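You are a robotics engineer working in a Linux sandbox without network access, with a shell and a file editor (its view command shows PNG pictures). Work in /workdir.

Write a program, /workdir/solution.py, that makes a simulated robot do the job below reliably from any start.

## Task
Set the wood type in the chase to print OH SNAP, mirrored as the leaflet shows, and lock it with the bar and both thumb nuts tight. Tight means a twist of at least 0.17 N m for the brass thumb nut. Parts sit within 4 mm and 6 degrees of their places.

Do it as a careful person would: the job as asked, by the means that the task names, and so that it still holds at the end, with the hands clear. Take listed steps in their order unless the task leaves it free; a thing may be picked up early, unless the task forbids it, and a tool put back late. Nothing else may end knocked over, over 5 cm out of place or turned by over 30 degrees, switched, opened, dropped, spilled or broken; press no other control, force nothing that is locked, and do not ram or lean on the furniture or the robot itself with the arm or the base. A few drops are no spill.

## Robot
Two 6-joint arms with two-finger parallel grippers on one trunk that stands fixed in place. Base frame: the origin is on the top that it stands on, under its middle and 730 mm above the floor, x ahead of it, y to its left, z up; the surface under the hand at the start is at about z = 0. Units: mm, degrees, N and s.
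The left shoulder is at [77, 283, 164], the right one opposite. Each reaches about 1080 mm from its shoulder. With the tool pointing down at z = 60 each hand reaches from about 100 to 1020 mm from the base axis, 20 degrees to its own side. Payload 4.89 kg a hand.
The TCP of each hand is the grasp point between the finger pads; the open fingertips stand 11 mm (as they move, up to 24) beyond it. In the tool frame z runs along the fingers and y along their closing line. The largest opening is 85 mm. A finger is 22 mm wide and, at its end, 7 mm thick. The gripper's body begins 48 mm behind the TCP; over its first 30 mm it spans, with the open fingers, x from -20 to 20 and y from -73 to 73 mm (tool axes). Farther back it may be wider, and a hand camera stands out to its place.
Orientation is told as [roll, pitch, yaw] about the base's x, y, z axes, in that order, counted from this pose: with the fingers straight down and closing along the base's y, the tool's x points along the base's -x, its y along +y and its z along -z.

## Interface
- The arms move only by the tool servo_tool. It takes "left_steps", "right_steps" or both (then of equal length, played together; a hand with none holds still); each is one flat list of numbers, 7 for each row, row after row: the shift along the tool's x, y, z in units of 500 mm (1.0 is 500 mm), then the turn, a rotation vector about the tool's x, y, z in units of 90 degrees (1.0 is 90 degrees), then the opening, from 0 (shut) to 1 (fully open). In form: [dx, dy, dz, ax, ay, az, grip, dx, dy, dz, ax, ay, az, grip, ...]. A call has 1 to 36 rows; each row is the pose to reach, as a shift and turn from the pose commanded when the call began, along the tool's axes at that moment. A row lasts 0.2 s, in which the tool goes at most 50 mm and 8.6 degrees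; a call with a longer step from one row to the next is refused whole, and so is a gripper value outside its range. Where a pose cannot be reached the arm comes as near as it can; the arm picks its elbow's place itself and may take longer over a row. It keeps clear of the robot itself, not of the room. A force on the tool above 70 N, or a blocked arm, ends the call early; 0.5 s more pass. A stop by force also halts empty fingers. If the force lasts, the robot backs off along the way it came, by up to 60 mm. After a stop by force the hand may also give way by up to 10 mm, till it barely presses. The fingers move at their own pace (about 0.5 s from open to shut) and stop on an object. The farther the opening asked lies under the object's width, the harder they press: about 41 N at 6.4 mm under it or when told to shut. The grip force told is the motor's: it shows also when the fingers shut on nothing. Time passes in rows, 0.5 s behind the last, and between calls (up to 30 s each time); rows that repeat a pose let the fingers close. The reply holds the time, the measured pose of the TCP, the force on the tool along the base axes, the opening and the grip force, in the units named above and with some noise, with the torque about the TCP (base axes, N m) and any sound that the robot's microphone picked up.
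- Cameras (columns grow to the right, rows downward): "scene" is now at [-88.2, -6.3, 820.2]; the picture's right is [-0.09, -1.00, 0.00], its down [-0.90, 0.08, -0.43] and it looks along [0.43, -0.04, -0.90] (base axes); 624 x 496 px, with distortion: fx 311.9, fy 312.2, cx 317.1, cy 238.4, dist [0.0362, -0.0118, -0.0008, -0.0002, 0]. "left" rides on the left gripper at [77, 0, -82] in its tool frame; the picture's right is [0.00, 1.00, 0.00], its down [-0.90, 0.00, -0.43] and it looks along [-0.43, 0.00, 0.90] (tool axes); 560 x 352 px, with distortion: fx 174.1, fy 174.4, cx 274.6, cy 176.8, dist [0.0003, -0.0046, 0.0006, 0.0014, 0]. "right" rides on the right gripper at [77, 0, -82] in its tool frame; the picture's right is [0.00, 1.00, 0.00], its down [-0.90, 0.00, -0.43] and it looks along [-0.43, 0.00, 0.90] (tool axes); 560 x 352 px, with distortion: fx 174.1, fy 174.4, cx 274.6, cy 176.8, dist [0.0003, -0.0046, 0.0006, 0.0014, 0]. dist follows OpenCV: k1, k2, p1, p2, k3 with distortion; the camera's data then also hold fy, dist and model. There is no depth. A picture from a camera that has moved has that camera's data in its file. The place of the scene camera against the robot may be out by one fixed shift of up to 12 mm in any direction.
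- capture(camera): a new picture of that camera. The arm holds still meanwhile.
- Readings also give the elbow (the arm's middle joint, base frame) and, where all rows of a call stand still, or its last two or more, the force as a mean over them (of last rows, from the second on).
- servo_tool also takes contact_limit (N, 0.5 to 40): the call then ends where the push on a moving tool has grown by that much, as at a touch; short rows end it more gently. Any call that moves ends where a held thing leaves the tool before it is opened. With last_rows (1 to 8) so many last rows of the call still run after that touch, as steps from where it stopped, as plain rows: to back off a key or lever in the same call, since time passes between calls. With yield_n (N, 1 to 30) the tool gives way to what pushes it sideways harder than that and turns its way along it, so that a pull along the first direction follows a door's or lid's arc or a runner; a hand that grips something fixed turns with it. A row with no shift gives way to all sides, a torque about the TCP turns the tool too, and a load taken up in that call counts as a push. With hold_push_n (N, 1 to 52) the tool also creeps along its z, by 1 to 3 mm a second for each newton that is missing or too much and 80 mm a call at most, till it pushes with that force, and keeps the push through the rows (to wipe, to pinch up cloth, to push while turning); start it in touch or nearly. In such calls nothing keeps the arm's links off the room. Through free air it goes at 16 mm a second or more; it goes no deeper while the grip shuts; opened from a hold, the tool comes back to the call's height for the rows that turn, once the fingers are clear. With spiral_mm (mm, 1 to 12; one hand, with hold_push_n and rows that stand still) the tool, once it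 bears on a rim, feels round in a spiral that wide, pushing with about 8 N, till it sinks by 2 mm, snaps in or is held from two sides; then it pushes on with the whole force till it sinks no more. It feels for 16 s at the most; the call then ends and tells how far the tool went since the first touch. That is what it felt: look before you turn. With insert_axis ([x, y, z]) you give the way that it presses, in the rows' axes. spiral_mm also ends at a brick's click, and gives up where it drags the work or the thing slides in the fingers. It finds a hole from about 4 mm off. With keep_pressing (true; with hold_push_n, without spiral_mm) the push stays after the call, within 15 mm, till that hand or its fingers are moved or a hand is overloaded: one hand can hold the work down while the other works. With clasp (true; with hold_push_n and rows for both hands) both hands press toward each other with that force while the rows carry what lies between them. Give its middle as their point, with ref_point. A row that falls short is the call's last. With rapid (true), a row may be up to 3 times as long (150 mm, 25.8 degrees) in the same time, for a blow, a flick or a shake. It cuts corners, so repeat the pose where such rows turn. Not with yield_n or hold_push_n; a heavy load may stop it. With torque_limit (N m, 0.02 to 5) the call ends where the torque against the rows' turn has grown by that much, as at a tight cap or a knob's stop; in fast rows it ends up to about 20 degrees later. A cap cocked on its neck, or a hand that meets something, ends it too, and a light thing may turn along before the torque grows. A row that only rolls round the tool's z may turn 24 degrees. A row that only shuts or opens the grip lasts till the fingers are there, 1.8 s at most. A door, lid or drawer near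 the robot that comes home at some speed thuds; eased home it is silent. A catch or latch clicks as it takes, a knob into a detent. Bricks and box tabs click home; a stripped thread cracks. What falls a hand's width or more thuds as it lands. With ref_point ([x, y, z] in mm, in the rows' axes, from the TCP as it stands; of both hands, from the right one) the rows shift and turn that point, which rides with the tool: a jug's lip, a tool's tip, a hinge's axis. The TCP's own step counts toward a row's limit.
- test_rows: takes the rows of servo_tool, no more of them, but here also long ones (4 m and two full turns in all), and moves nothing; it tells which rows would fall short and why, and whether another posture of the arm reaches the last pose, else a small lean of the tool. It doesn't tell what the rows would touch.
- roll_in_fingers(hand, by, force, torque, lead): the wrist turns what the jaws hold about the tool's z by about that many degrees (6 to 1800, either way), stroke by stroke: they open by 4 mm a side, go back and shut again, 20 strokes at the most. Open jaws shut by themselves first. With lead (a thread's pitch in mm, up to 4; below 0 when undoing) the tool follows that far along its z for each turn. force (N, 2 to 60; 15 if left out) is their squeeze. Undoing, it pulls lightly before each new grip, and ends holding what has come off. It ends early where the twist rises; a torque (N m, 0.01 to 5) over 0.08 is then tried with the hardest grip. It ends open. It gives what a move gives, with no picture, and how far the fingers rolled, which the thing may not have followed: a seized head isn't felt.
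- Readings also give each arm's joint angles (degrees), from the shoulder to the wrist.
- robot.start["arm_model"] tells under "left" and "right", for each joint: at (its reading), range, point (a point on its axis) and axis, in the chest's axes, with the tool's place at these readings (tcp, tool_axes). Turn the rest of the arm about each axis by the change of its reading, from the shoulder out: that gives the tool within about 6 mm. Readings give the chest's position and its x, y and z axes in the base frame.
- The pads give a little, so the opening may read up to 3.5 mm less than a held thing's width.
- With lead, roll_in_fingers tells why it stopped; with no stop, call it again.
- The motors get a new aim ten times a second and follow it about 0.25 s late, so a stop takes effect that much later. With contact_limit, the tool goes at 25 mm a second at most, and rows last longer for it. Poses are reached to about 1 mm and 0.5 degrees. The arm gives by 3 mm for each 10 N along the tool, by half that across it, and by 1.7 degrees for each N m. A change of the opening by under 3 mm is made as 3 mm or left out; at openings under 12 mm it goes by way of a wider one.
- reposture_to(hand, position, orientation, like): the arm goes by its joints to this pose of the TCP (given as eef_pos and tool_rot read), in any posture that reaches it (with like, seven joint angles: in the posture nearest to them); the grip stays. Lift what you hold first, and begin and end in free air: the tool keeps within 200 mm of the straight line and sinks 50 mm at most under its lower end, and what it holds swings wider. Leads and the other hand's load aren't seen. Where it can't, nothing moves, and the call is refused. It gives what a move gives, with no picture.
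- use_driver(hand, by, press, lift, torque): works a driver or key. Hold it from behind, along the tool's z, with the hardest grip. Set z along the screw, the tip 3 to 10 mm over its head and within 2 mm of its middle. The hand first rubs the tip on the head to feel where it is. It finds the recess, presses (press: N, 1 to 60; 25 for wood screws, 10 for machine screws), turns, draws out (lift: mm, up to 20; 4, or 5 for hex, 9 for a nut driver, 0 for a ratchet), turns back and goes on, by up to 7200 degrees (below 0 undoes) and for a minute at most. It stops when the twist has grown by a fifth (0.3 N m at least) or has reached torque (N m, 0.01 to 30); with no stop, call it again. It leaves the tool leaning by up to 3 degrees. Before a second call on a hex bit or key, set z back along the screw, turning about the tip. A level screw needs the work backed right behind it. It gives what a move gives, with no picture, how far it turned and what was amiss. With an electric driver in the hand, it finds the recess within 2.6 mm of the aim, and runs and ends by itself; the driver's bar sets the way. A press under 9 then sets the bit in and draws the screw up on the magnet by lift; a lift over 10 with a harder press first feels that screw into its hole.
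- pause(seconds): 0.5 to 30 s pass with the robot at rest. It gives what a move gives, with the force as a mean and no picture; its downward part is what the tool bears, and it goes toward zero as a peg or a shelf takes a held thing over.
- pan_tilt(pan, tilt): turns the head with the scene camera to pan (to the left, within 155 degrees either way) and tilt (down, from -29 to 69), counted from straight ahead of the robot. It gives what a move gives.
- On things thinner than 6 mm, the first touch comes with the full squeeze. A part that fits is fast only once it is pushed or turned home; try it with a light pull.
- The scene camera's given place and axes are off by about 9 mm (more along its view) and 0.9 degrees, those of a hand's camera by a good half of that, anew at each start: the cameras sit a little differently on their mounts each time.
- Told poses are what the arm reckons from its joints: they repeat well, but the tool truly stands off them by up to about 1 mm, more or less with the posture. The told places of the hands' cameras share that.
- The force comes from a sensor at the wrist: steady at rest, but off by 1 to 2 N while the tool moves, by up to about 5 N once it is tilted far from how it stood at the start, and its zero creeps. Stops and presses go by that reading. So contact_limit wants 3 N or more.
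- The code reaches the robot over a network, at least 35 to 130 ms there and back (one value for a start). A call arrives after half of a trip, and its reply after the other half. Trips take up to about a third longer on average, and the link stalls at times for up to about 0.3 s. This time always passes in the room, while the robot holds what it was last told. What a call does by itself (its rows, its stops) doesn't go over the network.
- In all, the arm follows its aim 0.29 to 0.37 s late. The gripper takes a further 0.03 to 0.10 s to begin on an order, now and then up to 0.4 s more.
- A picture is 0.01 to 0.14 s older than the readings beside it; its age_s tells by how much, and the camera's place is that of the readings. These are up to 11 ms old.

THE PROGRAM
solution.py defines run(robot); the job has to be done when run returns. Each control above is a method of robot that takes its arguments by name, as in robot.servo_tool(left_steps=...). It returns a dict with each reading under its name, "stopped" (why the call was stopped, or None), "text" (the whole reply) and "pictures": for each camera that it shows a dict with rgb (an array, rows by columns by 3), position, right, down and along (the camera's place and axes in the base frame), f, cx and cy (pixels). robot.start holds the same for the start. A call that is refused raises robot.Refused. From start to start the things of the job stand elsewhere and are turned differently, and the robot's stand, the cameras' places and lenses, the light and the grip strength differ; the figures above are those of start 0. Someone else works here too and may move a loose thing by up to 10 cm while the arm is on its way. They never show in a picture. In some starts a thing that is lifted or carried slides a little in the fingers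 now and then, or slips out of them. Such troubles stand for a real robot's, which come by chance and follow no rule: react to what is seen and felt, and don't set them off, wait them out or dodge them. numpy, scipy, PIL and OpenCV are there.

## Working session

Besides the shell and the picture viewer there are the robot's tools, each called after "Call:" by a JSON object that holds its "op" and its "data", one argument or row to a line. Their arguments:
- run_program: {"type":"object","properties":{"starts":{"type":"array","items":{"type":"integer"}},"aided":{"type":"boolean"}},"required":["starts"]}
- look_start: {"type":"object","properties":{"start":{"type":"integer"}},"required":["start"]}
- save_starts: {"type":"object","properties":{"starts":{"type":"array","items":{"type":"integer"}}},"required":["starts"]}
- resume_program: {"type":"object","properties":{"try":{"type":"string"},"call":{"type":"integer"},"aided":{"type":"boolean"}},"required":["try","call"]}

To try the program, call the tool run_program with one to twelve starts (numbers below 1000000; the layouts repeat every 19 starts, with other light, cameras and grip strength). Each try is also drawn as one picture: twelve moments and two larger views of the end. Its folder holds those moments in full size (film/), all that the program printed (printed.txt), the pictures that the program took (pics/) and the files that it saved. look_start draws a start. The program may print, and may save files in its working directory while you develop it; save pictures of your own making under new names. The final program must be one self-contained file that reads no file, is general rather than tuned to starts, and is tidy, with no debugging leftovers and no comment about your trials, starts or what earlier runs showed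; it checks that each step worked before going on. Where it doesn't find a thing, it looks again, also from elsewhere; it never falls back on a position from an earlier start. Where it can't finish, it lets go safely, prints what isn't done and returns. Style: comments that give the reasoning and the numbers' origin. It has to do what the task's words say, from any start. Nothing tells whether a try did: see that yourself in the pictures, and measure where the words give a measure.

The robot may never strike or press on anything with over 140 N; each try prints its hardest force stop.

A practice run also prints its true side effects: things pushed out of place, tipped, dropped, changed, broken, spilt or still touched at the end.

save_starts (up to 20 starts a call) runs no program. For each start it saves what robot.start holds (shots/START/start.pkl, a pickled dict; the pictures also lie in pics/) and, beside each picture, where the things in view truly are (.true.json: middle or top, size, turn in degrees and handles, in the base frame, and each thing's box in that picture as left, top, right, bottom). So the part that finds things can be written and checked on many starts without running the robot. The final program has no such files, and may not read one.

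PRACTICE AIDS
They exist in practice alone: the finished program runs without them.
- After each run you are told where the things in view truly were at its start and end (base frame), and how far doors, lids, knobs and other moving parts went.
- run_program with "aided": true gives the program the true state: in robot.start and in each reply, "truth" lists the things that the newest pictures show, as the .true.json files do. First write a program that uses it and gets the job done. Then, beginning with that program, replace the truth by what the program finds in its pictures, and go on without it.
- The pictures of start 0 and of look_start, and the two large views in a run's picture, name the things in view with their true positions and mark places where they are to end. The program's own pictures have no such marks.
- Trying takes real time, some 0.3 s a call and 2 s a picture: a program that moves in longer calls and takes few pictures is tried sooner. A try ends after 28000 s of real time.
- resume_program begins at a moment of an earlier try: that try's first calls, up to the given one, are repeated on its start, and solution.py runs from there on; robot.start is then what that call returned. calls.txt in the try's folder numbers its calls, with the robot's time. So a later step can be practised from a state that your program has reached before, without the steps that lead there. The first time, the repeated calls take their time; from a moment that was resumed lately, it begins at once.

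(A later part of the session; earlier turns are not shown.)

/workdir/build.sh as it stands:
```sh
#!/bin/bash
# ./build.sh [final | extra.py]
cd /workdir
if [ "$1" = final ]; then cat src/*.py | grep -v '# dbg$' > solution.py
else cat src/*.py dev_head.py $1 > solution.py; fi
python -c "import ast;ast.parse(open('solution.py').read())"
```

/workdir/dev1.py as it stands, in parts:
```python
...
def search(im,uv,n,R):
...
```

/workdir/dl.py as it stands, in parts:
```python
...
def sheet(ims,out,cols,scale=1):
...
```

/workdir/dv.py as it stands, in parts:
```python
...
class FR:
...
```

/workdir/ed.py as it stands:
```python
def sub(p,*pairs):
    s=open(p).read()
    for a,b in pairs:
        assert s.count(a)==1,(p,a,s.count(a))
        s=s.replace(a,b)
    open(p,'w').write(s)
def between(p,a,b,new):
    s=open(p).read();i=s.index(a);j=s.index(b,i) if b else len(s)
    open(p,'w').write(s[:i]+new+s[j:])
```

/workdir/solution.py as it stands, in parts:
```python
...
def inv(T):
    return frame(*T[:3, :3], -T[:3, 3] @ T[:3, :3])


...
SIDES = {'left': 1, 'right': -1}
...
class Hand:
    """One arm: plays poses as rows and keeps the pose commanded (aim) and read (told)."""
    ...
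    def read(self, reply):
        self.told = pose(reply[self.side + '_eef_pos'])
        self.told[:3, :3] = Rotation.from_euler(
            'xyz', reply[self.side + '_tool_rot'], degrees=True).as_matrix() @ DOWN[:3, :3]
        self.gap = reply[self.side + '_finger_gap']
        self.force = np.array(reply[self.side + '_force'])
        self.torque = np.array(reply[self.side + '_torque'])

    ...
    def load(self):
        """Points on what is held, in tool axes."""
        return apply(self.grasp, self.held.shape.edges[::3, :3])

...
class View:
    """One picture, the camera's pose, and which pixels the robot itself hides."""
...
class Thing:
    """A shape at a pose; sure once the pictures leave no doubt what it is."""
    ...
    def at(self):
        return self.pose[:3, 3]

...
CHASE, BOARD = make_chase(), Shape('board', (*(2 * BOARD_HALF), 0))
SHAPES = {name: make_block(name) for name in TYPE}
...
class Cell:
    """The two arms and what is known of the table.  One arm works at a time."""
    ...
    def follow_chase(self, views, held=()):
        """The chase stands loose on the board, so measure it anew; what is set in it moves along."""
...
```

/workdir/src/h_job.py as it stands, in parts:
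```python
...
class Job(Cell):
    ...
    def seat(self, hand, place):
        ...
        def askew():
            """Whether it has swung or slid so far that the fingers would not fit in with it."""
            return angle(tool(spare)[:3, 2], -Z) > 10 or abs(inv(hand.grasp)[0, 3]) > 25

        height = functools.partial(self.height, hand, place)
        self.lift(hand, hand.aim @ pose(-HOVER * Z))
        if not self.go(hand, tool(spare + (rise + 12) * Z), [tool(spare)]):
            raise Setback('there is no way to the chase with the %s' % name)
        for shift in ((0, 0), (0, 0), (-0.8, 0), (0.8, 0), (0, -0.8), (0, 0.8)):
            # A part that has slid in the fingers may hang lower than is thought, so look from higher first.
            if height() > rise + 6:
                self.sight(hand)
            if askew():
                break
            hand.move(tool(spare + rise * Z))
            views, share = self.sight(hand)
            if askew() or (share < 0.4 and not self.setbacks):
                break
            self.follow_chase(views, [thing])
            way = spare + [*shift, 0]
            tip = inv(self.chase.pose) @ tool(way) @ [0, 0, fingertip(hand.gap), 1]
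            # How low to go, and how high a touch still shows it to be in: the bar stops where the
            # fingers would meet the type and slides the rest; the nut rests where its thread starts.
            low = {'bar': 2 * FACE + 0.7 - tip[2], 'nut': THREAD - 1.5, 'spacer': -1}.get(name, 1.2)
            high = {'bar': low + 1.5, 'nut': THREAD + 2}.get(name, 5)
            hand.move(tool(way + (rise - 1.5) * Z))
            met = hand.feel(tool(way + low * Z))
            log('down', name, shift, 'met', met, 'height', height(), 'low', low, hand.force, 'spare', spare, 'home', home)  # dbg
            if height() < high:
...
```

```bash
cd /workdir && cat > e2.py <<'EOF'
from ed import sub
sub('src/h_job.py',('''        for shift in ((0, 0), (0, 0), (-0.8, 0), (0.8, 0), (0, -0.8), (0, 0.8)):
''','''        stride = 0.8 * (1 + self.setbacks % 3)             # a nut finds its stud from about 1 mm off
        for shift in stride * np.array([0 * X, 0 * X, -X, X, -Y, Y]):
'''),('''            way = spare + [*shift, 0]
''','''            way = spare + shift
'''))
EOF
python e2.py && cat > t46.py <<'EOF'
from dv import *
# replay follow_chase in sequence through the last steps of a run
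for run,first in (('023_start5714',661),('023_start5703',600),('023_start5702',600),('022_start3813',400),('022_start3815',380)):
    S=pickle.load(open(f'runs/{run}/states.pkl','rb'))
    C,_=load(run);H={s:Hand(FR(C[0]['read']),s) for s in SIDES}
    cell=Cell.__new__(Cell);st=pickle.loads(S[max(k for k in S if k<=first)]);cell.chase=Thing(CHASE,np.array(st['chase']));out=[]
    log=lambda *a:None
    for c in C:
        if c['call']<first or c['side']=='scene': continue
        st=pickle.loads(S[max(k for k in S if k<=c['call'])])
        for h,x in zip(H.values(),st['hands']): h.mount=np.array(x['mount'])
        for h in H.values(): h.read(c['read'])
        h=H[c['side']];q=(inv(cell.chase.pose)@h.told)[:3,3]
        if abs(q[0])>100 or abs(q[1])>70 or q[2]>75: continue
        cell.fixed=[Thing(SHAPES[x[0]],np.array(x[1])) for x in st['fixed']]
        cell.follow_chase([View(c['pic'],h,[],0)]);out.append('%d:%.1f,%.1f'%(c['call'],*cell.chase.at[:2]))
    print(run,' '.join(out[:40]))
EOF
python t46.py; ./build.sh final && grep -n -E "\b(log|report|mark)\(" solution.py | grep -v "np.log"; awk 'length>120' solution.py; wc solution.py; python -m pyflakes solution.py 2>&1 | head
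```

```text
[0] chase 0.96 [-0.07 -0.04  0.08] 0.01
[0] chase 0.80 [-0.11 -0.5  -0.13] 0.49
[0] chase 0.68 [-0.4   0.43 -0.12] -0.42
[0] chase 0.77 [ 0.39 -0.95  0.07] 0.65
[0] chase 0.79 [-0.26  0.45  0.  ] -0.45
[0] chase 0.92 [ 1.04  0.   -0.12] -0.38
[0] chase 0.94 [ 0.2   0.19 -0.09] 0.05
[0] chase 0.98 [-0.16 -0.1  -0.04] 0.02
[0] chase 0.95 [-0.08 -0.21 -0.06] -0.03
[0] chase 0.93 [-0.01  0.2   0.03] 0.01
[0] chase 0.95 [-0.25 -0.16 -0.02] -0.03
[0] chase 0.96 [ 0.16  0.18 -0.05] 0.01
[0] chase 0.94 [0.44 0.38 0.11] -0.28
[0] chase 0.92 [-0.32 -0.23  0.02] -0.07
[0] chase 0.96 [-0.09  0.01  0.03] 0.16
[0] chase 0.94 [ 0.23 -0.03  0.12] -0.14
[0] chase 0.94 [-0.05  0.12  0.1 ] 0.06
[0] chase 0.94 [ 0.19 -0.26  0.  ] 0.05
[0] chase 0.94 [-0.1   0.26  0.1 ] 0.02
[0] chase 0.92 [-0.05 -0.02 -0.09] -0.10
[0] chase 0.96 [ 0.06 -0.29  0.01] 0.02
[0] chase 0.94 [-0.1   0.19 -0.07] 0.09
[0] chase 0.96 [-0.12 -0.2   0.11] -0.06
[0] chase 0.94 [0.45 0.14 0.01] -0.02
[0] chase 0.94 [-0.17  0.11 -0.08] 0.01
[0] chase 0.96 [-0.05 -0.27  0.07] 0.01
[0] chase 0.93 [-0.08  0.26 -0.09] 0.07
[0] chase 0.94 [ 0.12 -0.02 -0.06] -0.10
[0] chase 0.97 [-0.17 -0.16 -0.05] 0.00
[0] chase 0.96 [ 0.16 -0.03  0.02] 0.05
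[0] chase 0.95 [0.01 0.29 0.06] 0.04
[0] chase 0.96 [ 0.07 -0.06 -0.09] 0.01
[0] chase 0.94 [-0.02  0.13  0.08] -0.02
[0] chase 0.94 [ 0.11 -0.25 -0.11] -0.04
[0] chase 0.91 [-0.24  0.2  -0.05] 0.00
[0] chase 0.97 [-0.06 -0.32  0.04] 0.02
[0] chase 0.96 [0.09 0.23 0.07] -0.02
[0] chase 0.96 [-0.21 -0.07  0.07] 0.02
[0] chase 0.96 [ 0.14 -0.01  0.04] 0.04
[0] chase 0.96 [ 0.09 -0.05 -0.01] -0.05
[0] chase 0.87 [-0.04  0.05  0.02] -0.02
[0] chase 0.89 [-0.38 -0.11  0.06] -0.02
[0] chase 0.79 [-0.2  -0.92 -0.08] 0.42
[0] chase 0.83 [ 0.07 -0.1   0.15] -0.16
023_start5714 661:369.9,-30.1 677:369.4,-30.0 679:369.9,-29.6 697:368.9,-30.0 699:369.4,-29.7 727:369.4,-30.7 729:369.6,-30.9 734:369.5,-30.8 739:369.3,-30.7 744:369.5,-30.7 749:369.3,-30.4 754:369.5,-30.6 788:369.9,-31.0 790:369.6,-30.7 795:369.7,-30.6 800:369.6,-30.8 805:369.7,-30.8 810:369.5,-31.0 815:369.7,-30.9 846:369.7,-30.8 848:369.4,-30.9 853:369.6,-30.8 858:369.4,-30.7 863:369.6,-31.1 868:369.7,-30.9 873:369.4,-30.9 923:369.7,-30.8 925:369.7,-30.9 930:369.5,-30.8 935:369.5,-30.9 940:369.8,-30.9 945:369.7,-31.0 950:369.8,-31.0 982:369.6,-31.1 984:369.8,-30.8 989:369.5,-30.8 994:369.7,-30.9 999:369.6,-30.7 1004:369.6,-30.8 1009:369.6,-30.9
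[0] chase 0.54 [0.14 0.3  0.05] 0.09
[0] chase 0.54 [-0.05  0.3   0.02] 0.02
[0] chase 0.53 [-0.4  -0.15  0.02] -0.15
[0] chase 0.49 [ 0.96 -1.86  0.07] -0.84
[0] chase 0.62 [ 0.05 -0.43  0.05] -0.07
[0] chase 0.53 [0.04 0.09 0.08] -0.29
[0] chase 0.64 [ 0.21 -0.15  0.04] 0.03
[0] chase 0.60 [-0.45 -0.09  0.08] -0.09
[0] chase 0.62 [-0.16 -0.07  0.1 ] 0.26
[0] chase 0.66 [-0.24 -0.16  0.06] 0.19
[0] chase 0.84 [ 0.9   0.14 -0.18] 0.44
[0] chase 0.87 [-0.45 -0.12 -0.06] -0.04
[0] chase 0.69 [-0.85 -0.19 -0.08] -0.13
[0] chase 0.76 [-0.64 -0.01 -0.19] 0.02
023_start5703 618:371.0,-79.8 620:371.3,-79.8 625:371.1,-79.4 651:369.3,-80.3 653:368.8,-80.4 658:368.9,-80.4 663:368.8,-80.6 668:368.7,-80.2 673:368.6,-80.0 678:368.5,-79.8 715:368.6,-80.7 717:368.5,-80.2 738:368.3,-79.4 741:368.3,-78.7
[0] chase 0.86 [ 0.45 -0.04 -0.08] 0.06
[0] chase 0.91 [ 0.11 -0.07 -0.14] 0.02
[0] chase 0.63 [-0.86  0.34  0.16] 0.18
[0] chase 0.72 [ 0.27 -0.43  0.16] 0.32
[0] chase 0.78 [-0.11  0.2   0.2 ] -0.39
[0] chase 0.74 [ 0.43 -0.07  0.18] 0.28
[0] chase 0.82 [ 0.15 -0.21  0.06] -0.17
[0] chase 0.88 [-0.47 -0.31 -0.08] 0.02
[0] chase 0.89 [ 0.12  0.05 -0.12] 0.05
[0] chase 0.60 [-0.5  -0.2  -0.14] -0.14
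[0] chase 0.61 [ 0.23  0.49 -0.17] -0.32
[0] chase 0.94 [-0.32 -0.52  0.09] 0.35
[0] chase 1.00 [ 0.15 -0.01  0.06] -0.03
[0] chase 0.92 [ 0.02  0.32 -0.05] -0.10
[0] chase 0.90 [0.33 0.1  0.02] 0.05
[0] chase 0.83 [ 0.43 -1.27  0.06] 0.44
[0] chase 0.93 [ 0.35 -0.24 -0.  ] -0.13
023_start5702 672:370.8,19.7 674:370.7,19.6 698:371.0,20.4 703:370.6,20.2 708:370.8,20.3 713:370.7,19.8 718:370.5,19.7 735:370.2,20.1 739:370.3,20.0 754:370.1,20.5 756:370.6,20.3 776:370.1,20.6 778:370.0,20.5 804:370.4,20.5 806:370.5,20.1 823:369.2,19.7 826:369.0,19.3
[0] chase 0.92 [0.08 0.06 0.02] 0.05
[0] chase 0.83 [-0.26 -0.23 -0.14] 0.08
[0] chase 0.72 [-0.22 -0.1  -0.13] -0.51
[0] chase 0.80 [ 0.04  0.05 -0.08] 0.10
[0] chase 0.94 [-0.07  0.72  0.05] -0.10
[0] chase 0.91 [-0.22 -0.19  0.1 ] 0.02
[0] chase 0.89 [ 1.21 -0.95 -0.11] 0.13
[0] chase 0.93 [ 0.12  0.05 -0.04] 0.08
[0] chase 0.86 [ 0.2  -1.16 -0.04] 0.36
[0] chase 0.89 [-0.29 -0.3   0.14] -0.02
022_start3813 406:370.7,-80.1 409:370.4,-79.9 423:370.3,-79.6 425:370.4,-79.7 443:371.1,-79.6 445:370.9,-79.4 472:370.0,-80.6 474:370.0,-80.7 491:368.8,-80.9 495:368.5,-80.6
[0] chase 0.59 [1.55 1.   0.12] 0.04
[0] chase 0.68 [-0.64 -1.21  0.04] 0.00
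[0] chase 0.66 [-0.01  0.07  0.08] -0.03
[0] chase 0.64 [-0.23 -0.18  0.07] 0.00
[0] chase 0.65 [ 0.01 -0.15  0.01] -0.04
[0] chase 0.65 [-0.12  0.12  0.02] 0.12
[0] chase 0.69 [-0.21 -0.28  0.02] -0.11
[0] chase 0.69 [ 0.27 -0.14 -0.03] -0.09
[0] chase 0.58 [ 1.71 -0.01  0.03] 0.63
[0] chase 0.70 [-0.55  0.61  0.14] 0.05
[0] chase 0.59 [-0.47 -0.85 -0.04] -0.42
[0] chase 0.62 [0.32 0.48 0.03] 0.34
[0] chase 0.88 [-0.88 -0.11  0.02] -0.44
[0] chase 0.75 [-0.16  0.38  0.02] -0.02
[0] chase 0.71 [ 0.13 -1.65  0.05] -0.35
[0] chase 0.71 [ 0.28 -0.14  0.05] -0.01
[0] chase 0.54 [ 0.31 -1.1  -0.06] 0.45
[0] chase 0.70 [0.99 1.22 0.01] -0.28
022_start3815 392:372.3,-30.3 414:371.1,-29.6 416:371.2,-29.6 436:371.0,-29.4 438:370.9,-29.4 443:371.0,-29.3 448:370.7,-29.1 453:370.6,-29.3 473:370.6,-31.0 476:371.2,-30.5 488:370.3,-30.0 490:370.8,-30.3 510:370.7,-29.5 512:371.1,-29.3 538:369.4,-29.4 540:369.3,-29.7 559:368.2,-30.0 562:369.4,-31.0
429:        """log(red / green) and log(green / blue), which shadows hardly change."""
  1962  13540 101478 solution.py
python3.13: No module named pyflakes
```

```bash
cd /workdir && cp solution.py v/sol_final1.py && cat > lint.py <<'EOF'
import ast,collections,builtins,re
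src=open('solution.py').read();t=ast.parse(src)
loads=collections.Counter(n.id for n in ast.walk(t) if isinstance(n,ast.Name) and isinstance(n.ctx,ast.Load))
attrs=collections.Counter(n.attr for n in ast.walk(t) if isinstance(n,ast.Attribute) and isinstance(n.ctx,ast.Load))
stores={n.id for n in ast.walk(t) if isinstance(n,ast.Name) and not isinstance(n.ctx,ast.Load)}
defs={n.name for n in ast.walk(t) if isinstance(n,(ast.FunctionDef,ast.ClassDef))}
args={n.arg for n in ast.walk(t) if isinstance(n,ast.arg)}
imps={(a.asname or a.name).split('.')[0] for n in ast.walk(t) if isinstance(n,(ast.Import,ast.ImportFrom)) for a in n.names}
exc={n.name for n in ast.walk(t) if isinstance(n,ast.ExceptHandler)}
print('undefined',[n for n in loads if n not in stores|defs|args|imps|exc|set(dir(builtins))])
print('unused',[n for n in stores|defs|imps if not loads[n] and not attrs[n] and n not in('_','run','__init__')])
print('attrs never read',{n.attr for n in ast.walk(t) if isinstance(n,ast.Attribute) and isinstance(n.ctx,ast.Store)}-set(attrs))
for f in ast.walk(t):
    if isinstance(f,ast.FunctionDef):
        L={n.id for n in ast.walk(f) if isinstance(n,ast.Name) and isinstance(n.ctx,ast.Load)}
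        S={n.id for n in ast.walk(f) if isinstance(n,ast.Name) and isinstance(n.ctx,ast.Store)}|{a.arg for a in f.args.args}
        if S-L-{'_','self'}: print(f.name,'unused locals',S-L-{'_','self'})
print([l for l in src.split('\n') if re.search(r'open\(|pickle|dbg|truth|trial|start \d|earlier run',l)])
EOF
python lint.py; sed -n 1,60p solution.py
```

```text
undefined []
unused []
attrs never read set()
edge_scores unused locals {'score'}
[]
"""Set OH SNAP! in the printing chase as the leaflet shows, and lock it up.

The head finds the chase.  Each hand camera is then calibrated on it and looks over
its half of the table.  Parts are found by their colour, then told apart and measured
by fitting models of their edges and letters to the pictures.  They go in one by one
in the leaflet's order: each is measured before the grip, again in the fingers over
the chase, and checked once it is let go.  A part that lies badly is first put down
on a free spot of the board.  The nuts are run down till they stand the twist asked.
"""
import collections
import contextlib
import functools
import itertools

import cv2
import numpy as np
from scipy import sparse
from scipy.spatial.transform import Rotation

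# Units: mm, degrees, N.  A pose is a 4x4 matrix in the base frame.

X, Y, Z = np.eye(3)


class Trouble(Exception):
    """A step that cannot be done."""


class Setback(Exception):
    """A step that went wrong and may be tried again."""


def pose(shift=(0, 0, 0), turn=(0, 0, 0)):
    """Pose from a shift and a rotation vector."""
    T = np.eye(4)
    T[:3, :3] = cv2.Rodrigues(np.radians(np.array(turn, float)))[0]
    T[:3, 3] = shift
    return T


def frame(x, y, z, origin):
    return np.vstack([np.column_stack([x, y, z, origin]), [0, 0, 0, 1]])


def inv(T):
    return frame(*T[:3, :3], -T[:3, 3] @ T[:3, :3])


def apply(T, points):
    """Points (n, 3) carried by one pose or by a stack of poses."""
    return points @ np.swapaxes(T[..., :3, :3], -1, -2) + T[..., None, :3, 3]


def turn_of(T):
    return Rotation.from_matrix(T[..., :3, :3]).as_rotvec(degrees=True)


def shifted(T, by):
    return pose(by) @ T
```

```bash
cd /workdir && grep -n -A32 "^def edge_scores" solution.py
```

```text
745:def edge_scores(shapes, poses, views, at, shifts, smoothing):
746-    """How much of a shape's edges the pictures show, less a third of all its edges, in mm
747-    per picture; for each shape, each of its poses (all near at) and each shift."""
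748-    reach = int(max(norm(s.half) for s in shapes) * 1.3 + norm(shifts).max() + 8)
749-    n = 2 * reach + 1
750-    scores = [np.zeros((len(P), len(shifts))) for P in poses]
751-    trust = np.array([norm(view.eye - at) for view in views]) ** -3
752-    for view, share in zip(views, trust / trust.sum()):
753-        # Resample at 1 pixel per mm on a plane that faces the camera, so that
754-        # shifting the shape only shifts its picture.
755-        along = unit(at - view.eye)
756-        right = unit(np.cross(along, view.pose[:3, 1]))
757-        plane = np.array([np.cross(along, right), right])
758-        uv = view.project(at + (grid(range(n), range(n)) - reach).reshape(n, n, 2) @ plane)
759-
760-        def slope(image, clear):
761-            """As a complex number of size under 1: steps steeper than clear all count alike."""
762-            g = np.dstack(np.gradient(blur(image, smoothing))) @ [1, 1j]
763-            return g / np.hypot(abs(g), clear)
764-
765-        # The tint falls across a contour, woodiness rises out of a letter, and the
766-        # brightness steps either way (hence the square) across any edge of the body.
767-        field = np.dstack([slope(shapes[0].tint(view.tints(uv)), 0.025), slope(view.woodiness(uv), 0.08),
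768-                           slope(sample(view.logs, uv)[..., 1], 0.025) ** 2, np.ones((n, n))])
769-        field = (field * view.shows(uv)[..., None]).astype(np.complex64).ravel()
770-        steps = np.rint(shifts @ plane.T).astype(int) @ [4 * n, 4]
771-        for shape, P, score in zip(shapes, poses, scores):
772-            turns = P[:, :3, :3]
773-            place, across, length, contour = shape.seen_from(np.einsum('ni,nij->nj', view.eye - P[:, :3, 3], turns))
774-            k, e = np.nonzero(length)
775-            ray = np.einsum('nij,nj->ni', turns[k], place[k, e]) + P[k, :3, 3] - view.eye
776-            pixel = np.rint(ray @ plane.T * (norm(at - view.eye) / (ray @ along))[:, None]) + reach
777-            pixels, which = np.unique(np.clip(pixel, 0, n - 1).astype(int) @ [4 * n, 4], return_inverse=True)
```

Call:
{"op": "run_program", "data": {
  "starts": [7614,7603,7616,7610,7606,7609,7613,7615,7617,7618],
  "aided": false
}}

```text
start 7614: the program ran to its end; ended at 1355 s after 643 calls; force stops 0; side effects: none; picture: runs/024_start7614/film.png
truly, at the start (base frame, mm): gingerbread man block middle [279.0, -395.0, 23.0], turned -112.0 degrees; letter o block middle [282.0, 391.0, 13.0], turned 112.0 degrees; letter h block middle [447.0, -378.0, 23.0], turned 121.0 degrees; snowflake block middle [179.0, 101.0, 18.0], turned 95.0 degrees; letter s block middle [384.0, -185.0, 23.0], turned -164.0 degrees; letter n block middle [170.0, 314.0, 12.0], turned 20.0 degrees; letter a block middle [389.0, 262.0, 23.0], turned -1.0 degrees; letter p block middle [159.0, 23.0, 12.0], turned -159.0 degrees; exclamation mark block middle [385.0, 145.0, 23.0], turned -34.0 degrees; line spacer middle [351.0, 358.0, 17.0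], turned -91.0 degrees; locking bar middle [202.0, -132.0, 17.0], turned -113.0 degrees; brass thumb nut middle [474.0, -166.0, 16.0], turned 162.0 degrees; brass thumb nut middle [514.0, -297.0, 5.0], turned -67.0 degrees; letter e block middle [345.0, -280.0, 23.0], turned -83.0 degrees; wood type greeting leaflet middle [612.0, -9.0, 133.0], turned -89.0 degrees; printing chase middle [370.0, -30.0, 27.0], turned -90.0 degrees
truly, at the end (base frame, mm): gingerbread man block middle [402.0, -74.0, 33.0], turned -90.0 degrees; letter o block middle [402.0, -45.0, 33.0], turned 90.0 degrees; letter h block middle [401.0, -19.0, 33.0], turned -90.0 degrees; snowflake block middle [401.0, 10.0, 33.0], turned 90.0 degrees; letter s block middle [349.0, -78.0, 33.0], turned 91.0 degrees; letter n block middle [349.0, -53.0, 33.0], turned 91.0 degrees; letter a block middle [349.0, -27.0, 33.0], turned -89.0 degrees; letter p block middle [349.0, -1.0, 33.0], turned -89.0 degrees; exclamation mark block middle [349.0, 19.0, 33.0], turned -90.0 degrees; line spacer middle [375.0, -31.0, 27.0], turned -90.0 degrees; locking bar middle [320.0, -31.0, 27.0], turned -90.0 degrees; brass thumb nut middle [320.0, 55.0, 38.0], turned -7.0 degrees; brass thumb nut middle [321.0, -117.0, 38.0], turned 17.0 degrees; white tray middle [230.0, -630.0, 14.0], turned -90.0 degrees; box leaflet middle [519.0, 880.0, 133.0], turned -90.0 degrees
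The type is set and locked.

start 7603: the program ran to its end; ended at 1341 s after 681 calls; force stops 0; side effects: none; picture: runs/024_start7603/film.png
truly, at the start (base frame, mm): gingerbread man block middle [231.0, -122.0, 23.0], turned -7.0 degrees; letter o block middle [354.0, 188.0, 23.0], turned -92.0 degrees; letter h block middle [328.0, -426.0, 23.0], turned -81.0 degrees; snowflake block middle [194.0, 192.0, 23.0], turned 95.0 degrees; letter s block middle [428.0, -261.0, 23.0], turned -80.0 degrees; letter n block middle [230.0, 273.0, 23.0], turned 33.0 degrees; letter a block middle [426.0, 300.0, 23.0], turned 179.0 degrees; letter p block middle [158.0, -289.0, 12.0], turned 29.0 degrees; exclamation mark block middle [353.0, 82.0, 23.0], turned -99.0 degrees; line spacer middle [486.0, 230.0, 17.0], turned 147.0 degrees; locking bar middle [121.0, 9.0, 6.0], turned 91.0 degrees; brass thumb nut middle [296.0, -281.0, 16.0], turned -154.0 degrees; brass thumb nut middle [468.0, -327.0, 16.0], turned 146.0 degrees; wood type greeting leaflet middle [612.0, -84.0, 133.0], turned -89.0 degrees; printing chase middle [370.0, -80.0, 27.0], turned -90.0 degrees; blue project board middle [345.0, -80.0, 6.0], turned -90.0 degrees
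truly, at the end (base frame, mm): gingerbread man block middle [401.0, -124.0, 33.0], turned -90.0 degrees; letter o block middle [401.0, -95.0, 33.0], turned -90.0 degrees; letter h block middle [401.0, -69.0, 33.0], turned 90.0 degrees; snowflake block middle [401.0, -40.0, 33.0], turned 90.0 degrees; letter s block middle [349.0, -128.0, 33.0], turned 90.0 degrees; letter n block middle [349.0, -103.0, 33.0], turned -89.0 degrees; letter a block middle [348.0, -76.0, 33.0], turned -90.0 degrees; letter p block middle [349.0, -51.0, 33.0], turned -90.0 degrees; exclamation mark block middle [349.0, -31.0, 33.0], turned -90.0 degrees; line spacer middle [375.0, -81.0, 27.0], turned 90.0 degrees; locking bar middle [320.0, -81.0, 27.0], turned 90.0 degrees; brass thumb nut middle [320.0, 5.0, 38.0], turned 68.0 degrees; brass thumb nut middle [320.0, -167.0, 38.0], turned -122.0 degrees; box leaflet middle [519.0, 830.0, 133.0], turned -90.0 degrees; letter e block middle [345.0, -330.0, 23.0], turned -83.0 degrees; white tray middle [230.0, -680.0, 14.0], turned -90.0 degrees
Trying again: the snowflake is not where it was
The type is set and locked.

start 7616: the program ran to its end; ended at 1298 s after 646 calls; force stops 0; side effects: none; picture: runs/024_start7616/film.png
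truly, at the start (base frame, mm): letter o block middle [378.0, 255.0, 23.0], turned 117.0 degrees; letter h block middle [407.0, -417.0, 23.0], turned 97.0 degrees; snowflake block middle [169.0, -23.0, 12.0], turned -175.0 degrees; letter s block middle [314.0, -278.0, 23.0], turned -127.0 degrees; letter n block middle [166.0, 234.0, 13.0], turned 111.0 degrees; letter a block middle [293.0, 300.0, 23.0], turned -75.0 degrees; letter p block middle [158.0, -273.0, 12.0], turned -2.0 degrees; exclamation mark block middle [483.0, -43.0, 23.0], turned 42.0 degrees; line spacer middle [354.0, 161.0, 17.0], turned 72.0 degrees; locking bar middle [240.0, -80.0, 17.0], turned -92.0 degrees; brass thumb nut middle [464.0, -251.0, 16.0], turned -179.0 degrees; brass thumb nut middle [301.0, -422.0, 16.0], turned -167.0 degrees; wood type greeting leaflet middle [610.0, -80.0, 133.0], turned -90.0 degrees; printing chase middle [370.0, -80.0, 27.0], turned -90.0 degrees; letter e block middle [345.0, -330.0, 23.0], turned -83.0 degrees; blue project board middle [345.0, -80.0, 6.0], turned -90.0 degrees
truly, at the end (base frame, mm): gingerbread man block middle [401.0, -124.0, 33.0], turned -90.0 degrees; letter o block middle [401.0, -95.0, 33.0], turned 90.0 degrees; letter h block middle [400.0, -69.0, 33.0], turned -89.0 degrees; snowflake block middle [400.0, -40.0, 33.0], turned 91.0 degrees; letter s block middle [349.0, -128.0, 33.0], turned 90.0 degrees; letter n block middle [348.0, -103.0, 33.0], turned 90.0 degrees; letter a block middle [348.0, -77.0, 33.0], turned -90.0 degrees; letter p block middle [348.0, -51.0, 33.0], turned -89.0 degrees; exclamation mark block middle [348.0, -31.0, 33.0], turned -90.0 degrees; line spacer middle [374.0, -81.0, 27.0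], turned 90.0 degrees; locking bar middle [319.0, -81.0, 27.0], turned -90.0 degrees; brass thumb nut middle [320.0, -167.0, 38.0], turned 45.0 degrees; brass thumb nut middle [319.0, 5.0, 38.0], turned -54.0 degrees; box leaflet middle [518.0, 830.0, 133.0], turned -90.0 degrees; letter e block middle [345.0, -330.0, 23.0], turned -83.0 degrees; white tray middle [230.0, -680.0, 14.0], turned -90.0 degrees
Trying again: the spacer was not gripped
The type is set and locked.

start 7610: the program ran to its end; ended at 13 s after 13 calls; force stops 0; side effects: none; picture: runs/024_start7610/film.png
truly, at the start (base frame, mm): gingerbread man block middle [195.0, 9.0, 23.0], turned 97.0 degrees; letter o block middle [323.0, 367.0, 23.0], turned -131.0 degrees; letter h block middle [418.0, -224.0, 23.0], turned -29.0 degrees; snowflake block middle [164.0, 62.0, 23.0], turned -115.0 degrees; letter s block middle [334.0, -93.0, 23.0], turned -122.0 degrees; letter a block middle [325.0, 431.0, 23.0], turned 180.0 degrees; letter p block middle [208.0, -164.0, 23.0], turned -135.0 degrees; exclamation mark block middle [346.0, 236.0, 23.0], turned -171.0 degrees; line spacer middle [392.0, 366.0, 17.0], turned -93.0 degrees; locking bar middle [118.0, -165.0, 6.0], turned 88.0 degrees; brass thumb nut middle [250.0, -73.0, 16.0], turned 4.0 degrees; brass thumb nut middle [286.0, -319.0, 16.0], turned 28.0 degrees; wood type greeting leaflet middle [560.0, 70.0, 133.0], turned -90.0 degrees; letter t block middle [210.0, 315.0, 23.0], turned -96.0 degrees; printing chase middle [320.0, 70.0, 27.0], turned -90.0 degrees; blue project board middle [295.0, 70.0, 6.0], turned -90.0 degrees
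truly, at the end (base frame, mm): gingerbread man block middle [195.0, 9.0, 23.0], turned 97.0 degrees; letter o block middle [323.0, 367.0, 23.0], turned -131.0 degrees; letter h block middle [418.0, -224.0, 23.0], turned -29.0 degrees; snowflake block middle [164.0, 62.0, 23.0], turned -115.0 degrees; letter s block middle [334.0, -93.0, 23.0], turned -122.0 degrees; letter a block middle [325.0, 431.0, 23.0], turned 180.0 degrees; letter p block middle [208.0, -164.0, 23.0], turned -135.0 degrees; exclamation mark block middle [346.0, 236.0, 23.0], turned -171.0 degrees; line spacer middle [392.0, 366.0, 17.0], turned -93.0 degrees; locking bar middle [118.0, -165.0, 6.0], turned 88.0 degrees; brass thumb nut middle [250.0, -73.0, 16.0], turned 4.0 degrees; brass thumb nut middle [286.0, -319.0, 16.0], turned 28.0 degrees
Stopped, because the chase was not found. Not done: spacer, gingerbread man, O, H, snowflake, S, N, A, P, !, bar, nut, nut.

start 7606: the program ran to its end; ended at 1416 s after 719 calls; force stops 0; side effects: none; picture: runs/024_start7606/film.png
truly, at the start (base frame, mm): gingerbread man block middle [183.0, -74.0, 23.0], turned 76.0 degrees; letter o block middle [260.0, 312.0, 23.0], turned 136.0 degrees; letter h block middle [350.0, -330.0, 23.0], turned 40.0 degrees; snowflake block middle [213.0, 392.0, 23.0], turned 117.0 degrees; letter s block middle [276.0, -186.0, 23.0], turned -109.0 degrees; letter n block middle [125.0, 19.0, 17.0], turned -93.0 degrees; letter a block middle [467.0, 331.0, 17.0], turned -105.0 degrees; letter p block middle [119.0, -34.0, 12.0], turned 8.0 degrees; exclamation mark block middle [352.0, -127.0, 23.0], turned 5.0 degrees; line spacer middle [366.0, 329.0, 17.0], turned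 -33.0 degrees; locking bar middle [48.0, 225.0, 6.0], turned -83.0 degrees; brass thumb nut middle [420.0, -86.0, 16.0], turned 56.0 degrees; brass thumb nut middle [416.0, -266.0, 16.0], turned -54.0 degrees; wood type greeting leaflet middle [565.0, 40.0, 133.0], turned -89.0 degrees; printing chase middle [320.0, 20.0, 27.0], turned -90.0 degrees; blue project board middle [295.0, 20.0, 6.0], turned -90.0 degrees
truly, at the end (base frame, mm): gingerbread man block middle [351.0, -24.0, 33.0], turned -90.0 degrees; letter o block middle [351.0, 4.0, 33.0], turned -90.0 degrees; letter h block middle [351.0, 30.0, 33.0], turned -90.0 degrees; snowflake block middle [351.0, 59.0, 33.0], turned -90.0 degrees; letter s block middle [298.0, -27.0, 33.0], turned 90.0 degrees; letter n block middle [298.0, -2.0, 33.0], turned -90.0 degrees; letter a block middle [298.0, 24.0, 33.0], turned -90.0 degrees; letter p block middle [298.0, 50.0, 33.0], turned -90.0 degrees; exclamation mark block middle [298.0, 70.0, 33.0], turned -90.0 degrees; line spacer middle [324.0, 18.0, 27.0], turned -90.0 degrees; locking bar middle [270.0, 19.0, 27.0], turned -90.0 degrees; brass thumb nut middle [270.0, -67.0, 38.0], turned -94.0 degrees; brass thumb nut middle [269.0, 105.0, 38.0], turned -153.0 degrees
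Trying again: the N slipped out
Trying again: the A slipped out
Trying again: the A was not gripped
The type is set and locked.

start 7609: the program ran to its end; ended at 1352 s after 674 calls; force stops 0; side effects: none; picture: runs/024_start7609/film.png
truly, at the start (base frame, mm): gingerbread man block middle [172.0, -221.0, 16.0], turned -174.0 degrees; letter o block middle [327.0, 187.0, 23.0], turned -12.0 degrees; letter h block middle [471.0, -488.0, 23.0], turned 113.0 degrees; snowflake block middle [172.0, 8.0, 17.0], turned 175.0 degrees; letter s block middle [435.0, -328.0, 23.0], turned 5.0 degrees; letter n block middle [225.0, 213.0, 23.0], turned -74.0 degrees; letter a block middle [313.0, 244.0, 23.0], turned -134.0 degrees; exclamation mark block middle [488.0, -4.0, 23.0], turned 20.0 degrees; line spacer middle [461.0, 161.0, 17.0], turned -70.0 degrees; locking bar middle [231.0, -170.0, 17.0], turned 90.0 degrees; brass thumb nut middle [396.0, -279.0, 16.0], turned 113.0 degrees; brass thumb nut middle [377.0, -501.0, 16.0], turned 42.0 degrees; wood type greeting leaflet middle [610.0, -130.0, 133.0], turned -90.0 degrees; letter e block middle [345.0, -380.0, 23.0], turned -83.0 degrees; printing chase middle [370.0, -130.0, 27.0], turned -90.0 degrees; blue project board middle [345.0, -130.0, 6.0], turned -90.0 degrees
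truly, at the end (base frame, mm): gingerbread man block middle [401.0, -174.0, 33.0], turned -90.0 degrees; letter o block middle [401.0, -145.0, 33.0], turned -90.0 degrees; letter h block middle [400.0, -119.0, 33.0], turned -90.0 degrees; snowflake block middle [400.0, -89.0, 33.0], turned -89.0 degrees; letter s block middle [349.0, -178.0, 33.0], turned -90.0 degrees; letter n block middle [348.0, -153.0, 33.0], turned -90.0 degrees; letter a block middle [348.0, -127.0, 33.0], turned -90.0 degrees; letter p block middle [348.0, -101.0, 33.0], turned -90.0 degrees; exclamation mark block middle [348.0, -80.0, 33.0], turned -90.0 degrees; line spacer middle [374.0, -131.0, 27.0], turned -90.0 degrees; locking bar middle [319.0, -131.0, 27.0], turned 90.0 degrees; brass thumb nut middle [319.0, -45.0, 38.0], turned -11.0 degrees; brass thumb nut middle [320.0, -217.0, 38.0], turned -68.0 degrees; box leaflet middle [519.0, 780.0, 133.0], turned -90.0 degrees; letter e block middle [345.0, -380.0, 23.0], turned -83.0 degrees
Trying again: the snowflake slipped out
Trying again: the bar slipped out
The type is set and locked.

start 7613: the program ran to its end; ended at 1067 s after 491 calls; force stops 0; side effects: none; picture: runs/024_start7613/film.png
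truly, at the start (base frame, mm): gingerbread man block middle [207.0, -262.0, 23.0], turned -164.0 degrees; letter o block middle [489.0, 231.0, 23.0], turned -48.0 degrees; letter h block middle [477.0, -419.0, 23.0], turned 114.0 degrees; snowflake block middle [151.0, 115.0, 12.0], turned -10.0 degrees; letter s block middle [375.0, -229.0, 23.0], turned 157.0 degrees; letter n block middle [180.0, 234.0, 19.0], turned -100.0 degrees; letter a block middle [349.0, 220.0, 23.0], turned 21.0 degrees; letter p block middle [170.0, -84.0, 17.0], turned -73.0 degrees; exclamation mark block middle [392.0, 78.0, 23.0], turned 145.0 degrees; line spacer middle [359.0, 293.0, 17.0], turned 172.0 degrees; locking bar middle [240.0, -80.0, 17.0], turned -92.0 degrees; brass thumb nut middle [474.0, -141.0, 16.0], turned -177.0 degrees; brass thumb nut middle [301.0, -382.0, 16.0], turned 127.0 degrees; wood type greeting leaflet middle [610.0, -80.0, 133.0], turned -90.0 degrees; letter e block middle [345.0, -330.0, 23.0], turned -83.0 degrees; printing chase middle [370.0, -80.0, 27.0], turned -90.0 degrees
truly, at the end (base frame, mm): gingerbread man block middle [401.0, -124.0, 33.0], turned -90.0 degrees; letter o block middle [401.0, -95.0, 33.0], turned -89.0 degrees; letter h block middle [401.0, -69.0, 33.0], turned -89.0 degrees; snowflake block middle [401.0, -40.0, 33.0], turned 91.0 degrees; letter s block middle [349.0, -128.0, 33.0], turned -90.0 degrees; letter n block middle [349.0, -103.0, 33.0], turned 90.0 degrees; letter a block middle [349.0, -76.0, 33.0], turned -90.0 degrees; letter p block middle [349.0, -50.0, 33.0], turned -90.0 degrees; exclamation mark block middle [349.0, -31.0, 33.0], turned -90.0 degrees; line spacer middle [375.0, -81.0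, 27.0], turned 90.0 degrees; locking bar middle [320.0, -81.0, 27.0], turned -90.0 degrees; brass thumb nut middle [320.0, -167.0, 38.0], turned 65.0 degrees; brass thumb nut middle [319.0, 5.0, 38.0], turned -130.0 degrees; box leaflet middle [519.0, 830.0, 133.0], turned -90.0 degrees; letter e block middle [345.0, -330.0, 23.0], turned -83.0 degrees; white tray middle [230.0, -680.0, 14.0], turned -90.0 degrees
The type is set and locked.

start 7615: the program ran to its end; ended at 1250 s after 598 calls; force stops 0; side effects: none; picture: runs/024_start7615/film.png
truly, at the start (base frame, mm): gingerbread man block middle [234.0, -258.0, 23.0], turned 83.0 degrees; letter o block middle [384.0, 228.0, 23.0], turned 147.0 degrees; letter h block middle [439.0, -374.0, 23.0], turned -56.0 degrees; snowflake block middle [169.0, 27.0, 17.0], turned 106.0 degrees; letter s block middle [400.0, -182.0, 23.0], turned 108.0 degrees; letter n block middle [162.0, -141.0, 12.0], turned 21.0 degrees; letter a block middle [509.0, 256.0, 19.0], turned 97.0 degrees; letter p block middle [212.0, -103.0, 23.0], turned -20.0 degrees; exclamation mark block middle [468.0, -130.0, 23.0], turned -20.0 degrees; line spacer middle [407.0, 346.0, 17.0], turned -8.0 degrees; locking bar middle [208.0, 155.0, 17.0], turned 168.0 degrees; brass thumb nut middle [470.0, -192.0, 16.0], turned 140.0 degrees; brass thumb nut middle [299.0, -306.0, 16.0], turned 84.0 degrees; wood type greeting leaflet middle [612.0, -18.0, 133.0], turned -91.0 degrees; letter e block middle [345.0, -280.0, 23.0], turned -83.0 degrees; printing chase middle [370.0, -30.0, 27.0], turned -90.0 degrees
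truly, at the end (base frame, mm): gingerbread man block middle [402.0, -74.0, 33.0], turned -89.0 degrees; letter o block middle [401.0, -46.0, 33.0], turned 91.0 degrees; letter h block middle [401.0, -20.0, 33.0], turned 91.0 degrees; snowflake block middle [401.0, 9.0, 33.0], turned 91.0 degrees; letter s block middle [349.0, -78.0, 33.0], turned -89.0 degrees; letter n block middle [349.0, -54.0, 33.0], turned -89.0 degrees; letter a block middle [349.0, -27.0, 33.0], turned -89.0 degrees; letter p block middle [348.0, -1.0, 33.0], turned -89.0 degrees; exclamation mark block middle [348.0, 19.0, 33.0], turned -89.0 degrees; line spacer middle [375.0, -31.0, 27.0], turned -89.0 degrees; locking bar middle [319.0, -32.0, 27.0], turned 91.0 degrees; brass thumb nut middle [321.0, -118.0, 38.0], turned -6.0 degrees; brass thumb nut middle [318.0, 54.0, 38.0], turned 163.0 degrees; white tray middle [230.0, -630.0, 14.0], turned -90.0 degrees; box leaflet middle [519.0, 880.0, 133.0], turned -90.0 degrees
Trying again: the ! is not where it was
Trying again: the ! is not where it was
The type is set and locked.

start 7617: the program ran to its end; ended at 1103 s after 504 calls; force stops 0; side effects: none; picture: runs/024_start7617/film.png
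truly, at the start (base frame, mm): gingerbread man block middle [217.0, -341.0, 23.0], turned 173.0 degrees; letter o block middle [300.0, 224.0, 23.0], turned 132.0 degrees; letter h block middle [453.0, -381.0, 23.0], turned -109.0 degrees; snowflake block middle [163.0, -15.0, 12.0], turned 70.0 degrees; letter s block middle [374.0, -227.0, 23.0], turned -133.0 degrees; letter n block middle [229.0, 287.0, 23.0], turned 81.0 degrees; letter a block middle [368.0, 255.0, 23.0], turned -85.0 degrees; exclamation mark block middle [369.0, 132.0, 23.0], turned 137.0 degrees; line spacer middle [350.0, 321.0, 13.0], turned 173.0 degrees; locking bar middle [155.0, -253.0, 14.0], turned -8.0 degrees; brass thumb nut middle [486.0, -264.0, 16.0], turned 9.0 degrees; brass thumb nut middle [439.0, -436.0, 16.0], turned -65.0 degrees; wood type greeting leaflet middle [612.0, -83.0, 133.0], turned -90.0 degrees; letter e block middle [345.0, -330.0, 23.0], turned -83.0 degrees; window handle middle [779.0, -143.0, 647.0], turned to 0.0 degrees (shut 0.0, open 90.0); printing chase middle [370.0, -80.0, 27.0], turned -90.0 degrees
truly, at the end (base frame, mm): gingerbread man block middle [401.0, -124.0, 33.0], turned -90.0 degrees; letter o block middle [401.0, -95.0, 33.0], turned 90.0 degrees; letter h block middle [401.0, -69.0, 33.0], turned 90.0 degrees; snowflake block middle [401.0, -41.0, 33.0], turned -90.0 degrees; letter s block middle [349.0, -127.0, 33.0], turned 90.0 degrees; letter n block middle [349.0, -102.0, 33.0], turned -90.0 degrees; letter a block middle [349.0, -75.0, 33.0], turned -90.0 degrees; letter p block middle [349.0, -49.0, 33.0], turned -90.0 degrees; exclamation mark block middle [349.0, -30.0, 33.0], turned -90.0 degrees; line spacer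 middle [375.0, -81.0, 27.0], turned 90.0 degrees; locking bar middle [320.0, -81.0, 27.0], turned -90.0 degrees; brass thumb nut middle [320.0, 6.0, 38.0], turned 92.0 degrees; brass thumb nut middle [320.0, -166.0, 38.0], turned 164.0 degrees; box leaflet middle [518.0, 830.0, 133.0], turned -90.0 degrees; letter e block middle [345.0, -330.0, 23.0], turned -83.0 degrees; white tray middle [230.0, -680.0, 14.0], turned -90.0 degrees
truly, parts that move: window handle turns from 0 (shut) to 90 (open) degrees: 0 at the start, 0 to 0 on the way, 0 at the end
The type is set and locked.

start 7618: the program ran to its end; ended at 1334 s after 628 calls; force stops 0; side effects: none; picture: runs/024_start7618/film.png
truly, at the start (base frame, mm): gingerbread man block middle [205.0, -324.0, 23.0], turned 32.0 degrees; letter o block middle [355.0, 309.0, 23.0], turned 124.0 degrees; letter h block middle [427.0, -364.0, 23.0], turned -121.0 degrees; snowflake block middle [192.0, 152.0, 23.0], turned -154.0 degrees; letter s block middle [359.0, -286.0, 23.0], turned 70.0 degrees; letter n block middle [209.0, 99.0, 23.0], turned -171.0 degrees; letter a block middle [375.0, 229.0, 23.0], turned -125.0 degrees; letter p block middle [180.0, -53.0, 19.0], turned -95.0 degrees; exclamation mark block middle [317.0, 118.0, 23.0], turned 141.0 degrees; line spacer middle [473.0, 224.0, 17.0], turned 39.0 degrees; locking bar middle [240.0, -80.0, 17.0], turned -92.0 degrees; brass thumb nut middle [435.0, -233.0, 16.0], turned 170.0 degrees; brass thumb nut middle [334.0, -469.0, 16.0], turned 126.0 degrees; wood type greeting leaflet middle [610.0, -80.0, 133.0], turned -90.0 degrees; letter e block middle [345.0, -330.0, 23.0], turned -83.0 degrees; printing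 chase middle [370.0, -80.0, 27.0], turned -90.0 degrees
truly, at the end (base frame, mm): gingerbread man block middle [402.0, -124.0, 33.0], turned -90.0 degrees; letter o block middle [402.0, -96.0, 33.0], turned 90.0 degrees; letter h block middle [402.0, -70.0, 33.0], turned 90.0 degrees; snowflake block middle [401.0, -41.0, 33.0], turned 90.0 degrees; letter s block middle [349.0, -127.0, 33.0], turned -90.0 degrees; letter n block middle [349.0, -103.0, 33.0], turned -90.0 degrees; letter a block middle [349.0, -76.0, 33.0], turned -90.0 degrees; letter p block middle [349.0, -50.0, 33.0], turned -90.0 degrees; exclamation mark block middle [349.0, -31.0, 33.0], turned -89.0 degrees; line spacer middle [375.0, -81.0, 27.0], turned -90.0 degrees; locking bar middle [320.0, -81.0, 27.0], turned 90.0 degrees; brass thumb nut middle [320.0, 5.0, 38.0], turned 41.0 degrees; brass thumb nut middle [321.0, -167.0, 38.0], turned 58.0 degrees; box leaflet middle [519.0, 830.0, 133.0], turned -90.0 degrees; letter e block middle [345.0, -330.0, 23.0], turned -83.0 degrees; white tray middle [230.0, -680.0, 14.0], turned -90.0 degrees
Trying again: the O did not go in
The type is set and locked.
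```

```bash
cd /workdir; ls runs/024_start7610 runs/024_start7610/pics; cat runs/024_start7610/calls.txt | cut -c1-160; grep -n -A62 "^def find_board" solution.py; python - <<'EOF'
import glob,numpy as np
from PIL import Image
from dl import sheet
f=sorted(glob.glob('runs/024_start7610/pics/*scene.png'));print(f)
sheet([np.array(Image.open(x).convert('RGB')) for x in f],'v/a.png',3)
EOF
```

```text
runs/024_start7610:
calls.txt
film
film.png
pics
printed.txt
solution.py

runs/024_start7610/pics:
000_left.json
000_left.png
000_right.json
000_right.png
000_scene.json
000_scene.png
008_scene.json
008_scene.png
010_scene.json
010_scene.png
012_scene.json
012_scene.png
014_scene.json
014_scene.png
1 1.3 s servo_tool
2 2.6 s servo_tool
3 2.7 s test_rows
4 4.9 s servo_tool
5 5.0 s test_rows
6 8.7 s servo_tool
7 8.8 s capture
8 10.1 s pan_tilt
9 10.2 s capture
10 11.6 s pan_tilt
11 11.7 s capture
12 13.3 s pan_tilt
13 13.4 s capture
933:def find_board(views, z):
934-    """The blue board, and the chase as the large gap in it (or None), in a level cut at z."""
935-    x, y = np.arange(0, 900, 2.0), np.arange(-800, 800, 2.0)
936-    cells = grid(x, y, [z]).reshape(len(x), len(y), 3)
937-    tints, known = tints_at(cells, views)
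938-    # Red over blue is about -0.45 on the board, 0 on steel and 0.45 on the table.
939-    blue = patches(opened(cv2.medianBlur((median(tints.sum(-1), known) < -0.22).astype(np.uint8), 5), 3))
940-    if not blue or blue[0].sum() < 5000:
941-        return None, None
942-    board = Thing(BOARD, rectangle(cells[blue[0]], BOARD_TOP)[0])
943-    hull = np.zeros(blue[0].shape, np.uint8)
944-    cv2.fillConvexPoly(hull, cv2.convexHull(cv2.findNonZero(blue[0].astype(np.uint8))), 1)
945-    for gap in patches(opened((hull > 0) & ~blue[0] & known.any(0), 35)):
946-        T, size = rectangle(cells[gap], PLATE_TOP)
947-        if np.abs(size - 2 * CHASE.half[:2]).max() < 35:
948-            return board, Thing(CHASE, T)
949-    return board, None
950-
951-
952-class Plan:
953-    """The work area from above at 2 mm per cell, sorted by colour."""
954-
955-    def __init__(self, views, board, chase):
956-        x, y = np.arange(-500, 501, 2.0), np.arange(-300, 281, 2.0)
957-        self.local = grid(x, y, [0]).reshape(len(x), len(y), 3)
958-        outside = (np.abs(self.local[..., :2]) - BOARD_HALF).max(-1)
959-        on_chase = chase.covers(apply(board.pose, self.local), 2)
960-        # 5 mm over the ground, but level with the board's edge so that the edge stays sharp.
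961-        self.local[..., 2] = np.clip(-outside / 4, 5 - BOARD_TOP, 5) + on_chase * (PLATE_TOP - BOARD_TOP)
962-        self.cells = apply(board.pose, self.local)
963-        tints, known = tints_at(self.cells, views)
964-        # Each camera has its own colour cast: count tints from the table's.
965-        table = (outside > 0) & (self.local[..., 1] < BOARD_HALF[1])
966-        for hand in {view.hand for view in views}:
967-            own = np.array([view.hand is hand for view in views])
968-            tints[own] -= np.median(tints[own][known[own] & table], 0)
969-        warmth = median(tints.sum(-1), known)
970-        blue = np.median(warmth[outside < 0])
971-        steel = np.median(warmth[chase.covers(self.cells, 0) & (warmth < -0.2)])
972-        self.red = median(RED(tints), known) > 0.3
973-        self.grey = (np.abs(warmth - steel) < 0.4 * (steel - blue)) & ~chase.covers(self.cells, 6)
974-        # The table's own tints scatter by 0.03.
975-        self.odd = known.any(0) & np.select(
976-            [chase.covers(self.cells, 6), outside < 0],
977-            [warmth > steel / 2, warmth > (blue + steel) / 2], median(norm(tints), known) > 0.08)
978-
979-
980-def leaflet_box(board, left, right, front):
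981-    """A box round the leaflet, whose foot is given in the board's axes.  It is 265 mm high
982-    and leans back by 20 degrees."""
983-    half = np.array([(right - left) / 2 + 2, 60, 141])
984-    return board.pose @ pose(((left + right) / 2, front, -BOARD_TOP), -20 * X) @ pose(half * [0, 1, 1]), half
985-
986-
987-def find_leaflet(plan, board):
988-    """The box of the large grey sheet that stands behind the board, or None."""
989-    sheets = patches(opened(plan.grey & (plan.local[..., 1] > BOARD_HALF[1] + 8), 5))
990-    if not sheets or sheets[0].sum() < 2000:
991-        return None
992-    foot = plan.local[sheets[0]]
993-    front = np.percentile(foot[:, 1], 0.5)
994-    return leaflet_box(board, *np.percentile(foot[foot[:, 1] < front + 14, 0], (0.5, 99.5)), front)
995-
['runs/024_start7610/pics/000_scene.png', 'runs/024_start7610/pics/008_scene.png', 'runs/024_start7610/pics/010_scene.png', 'runs/024_start7610/pics/012_scene.png', 'runs/024_start7610/pics/014_scene.png']
```

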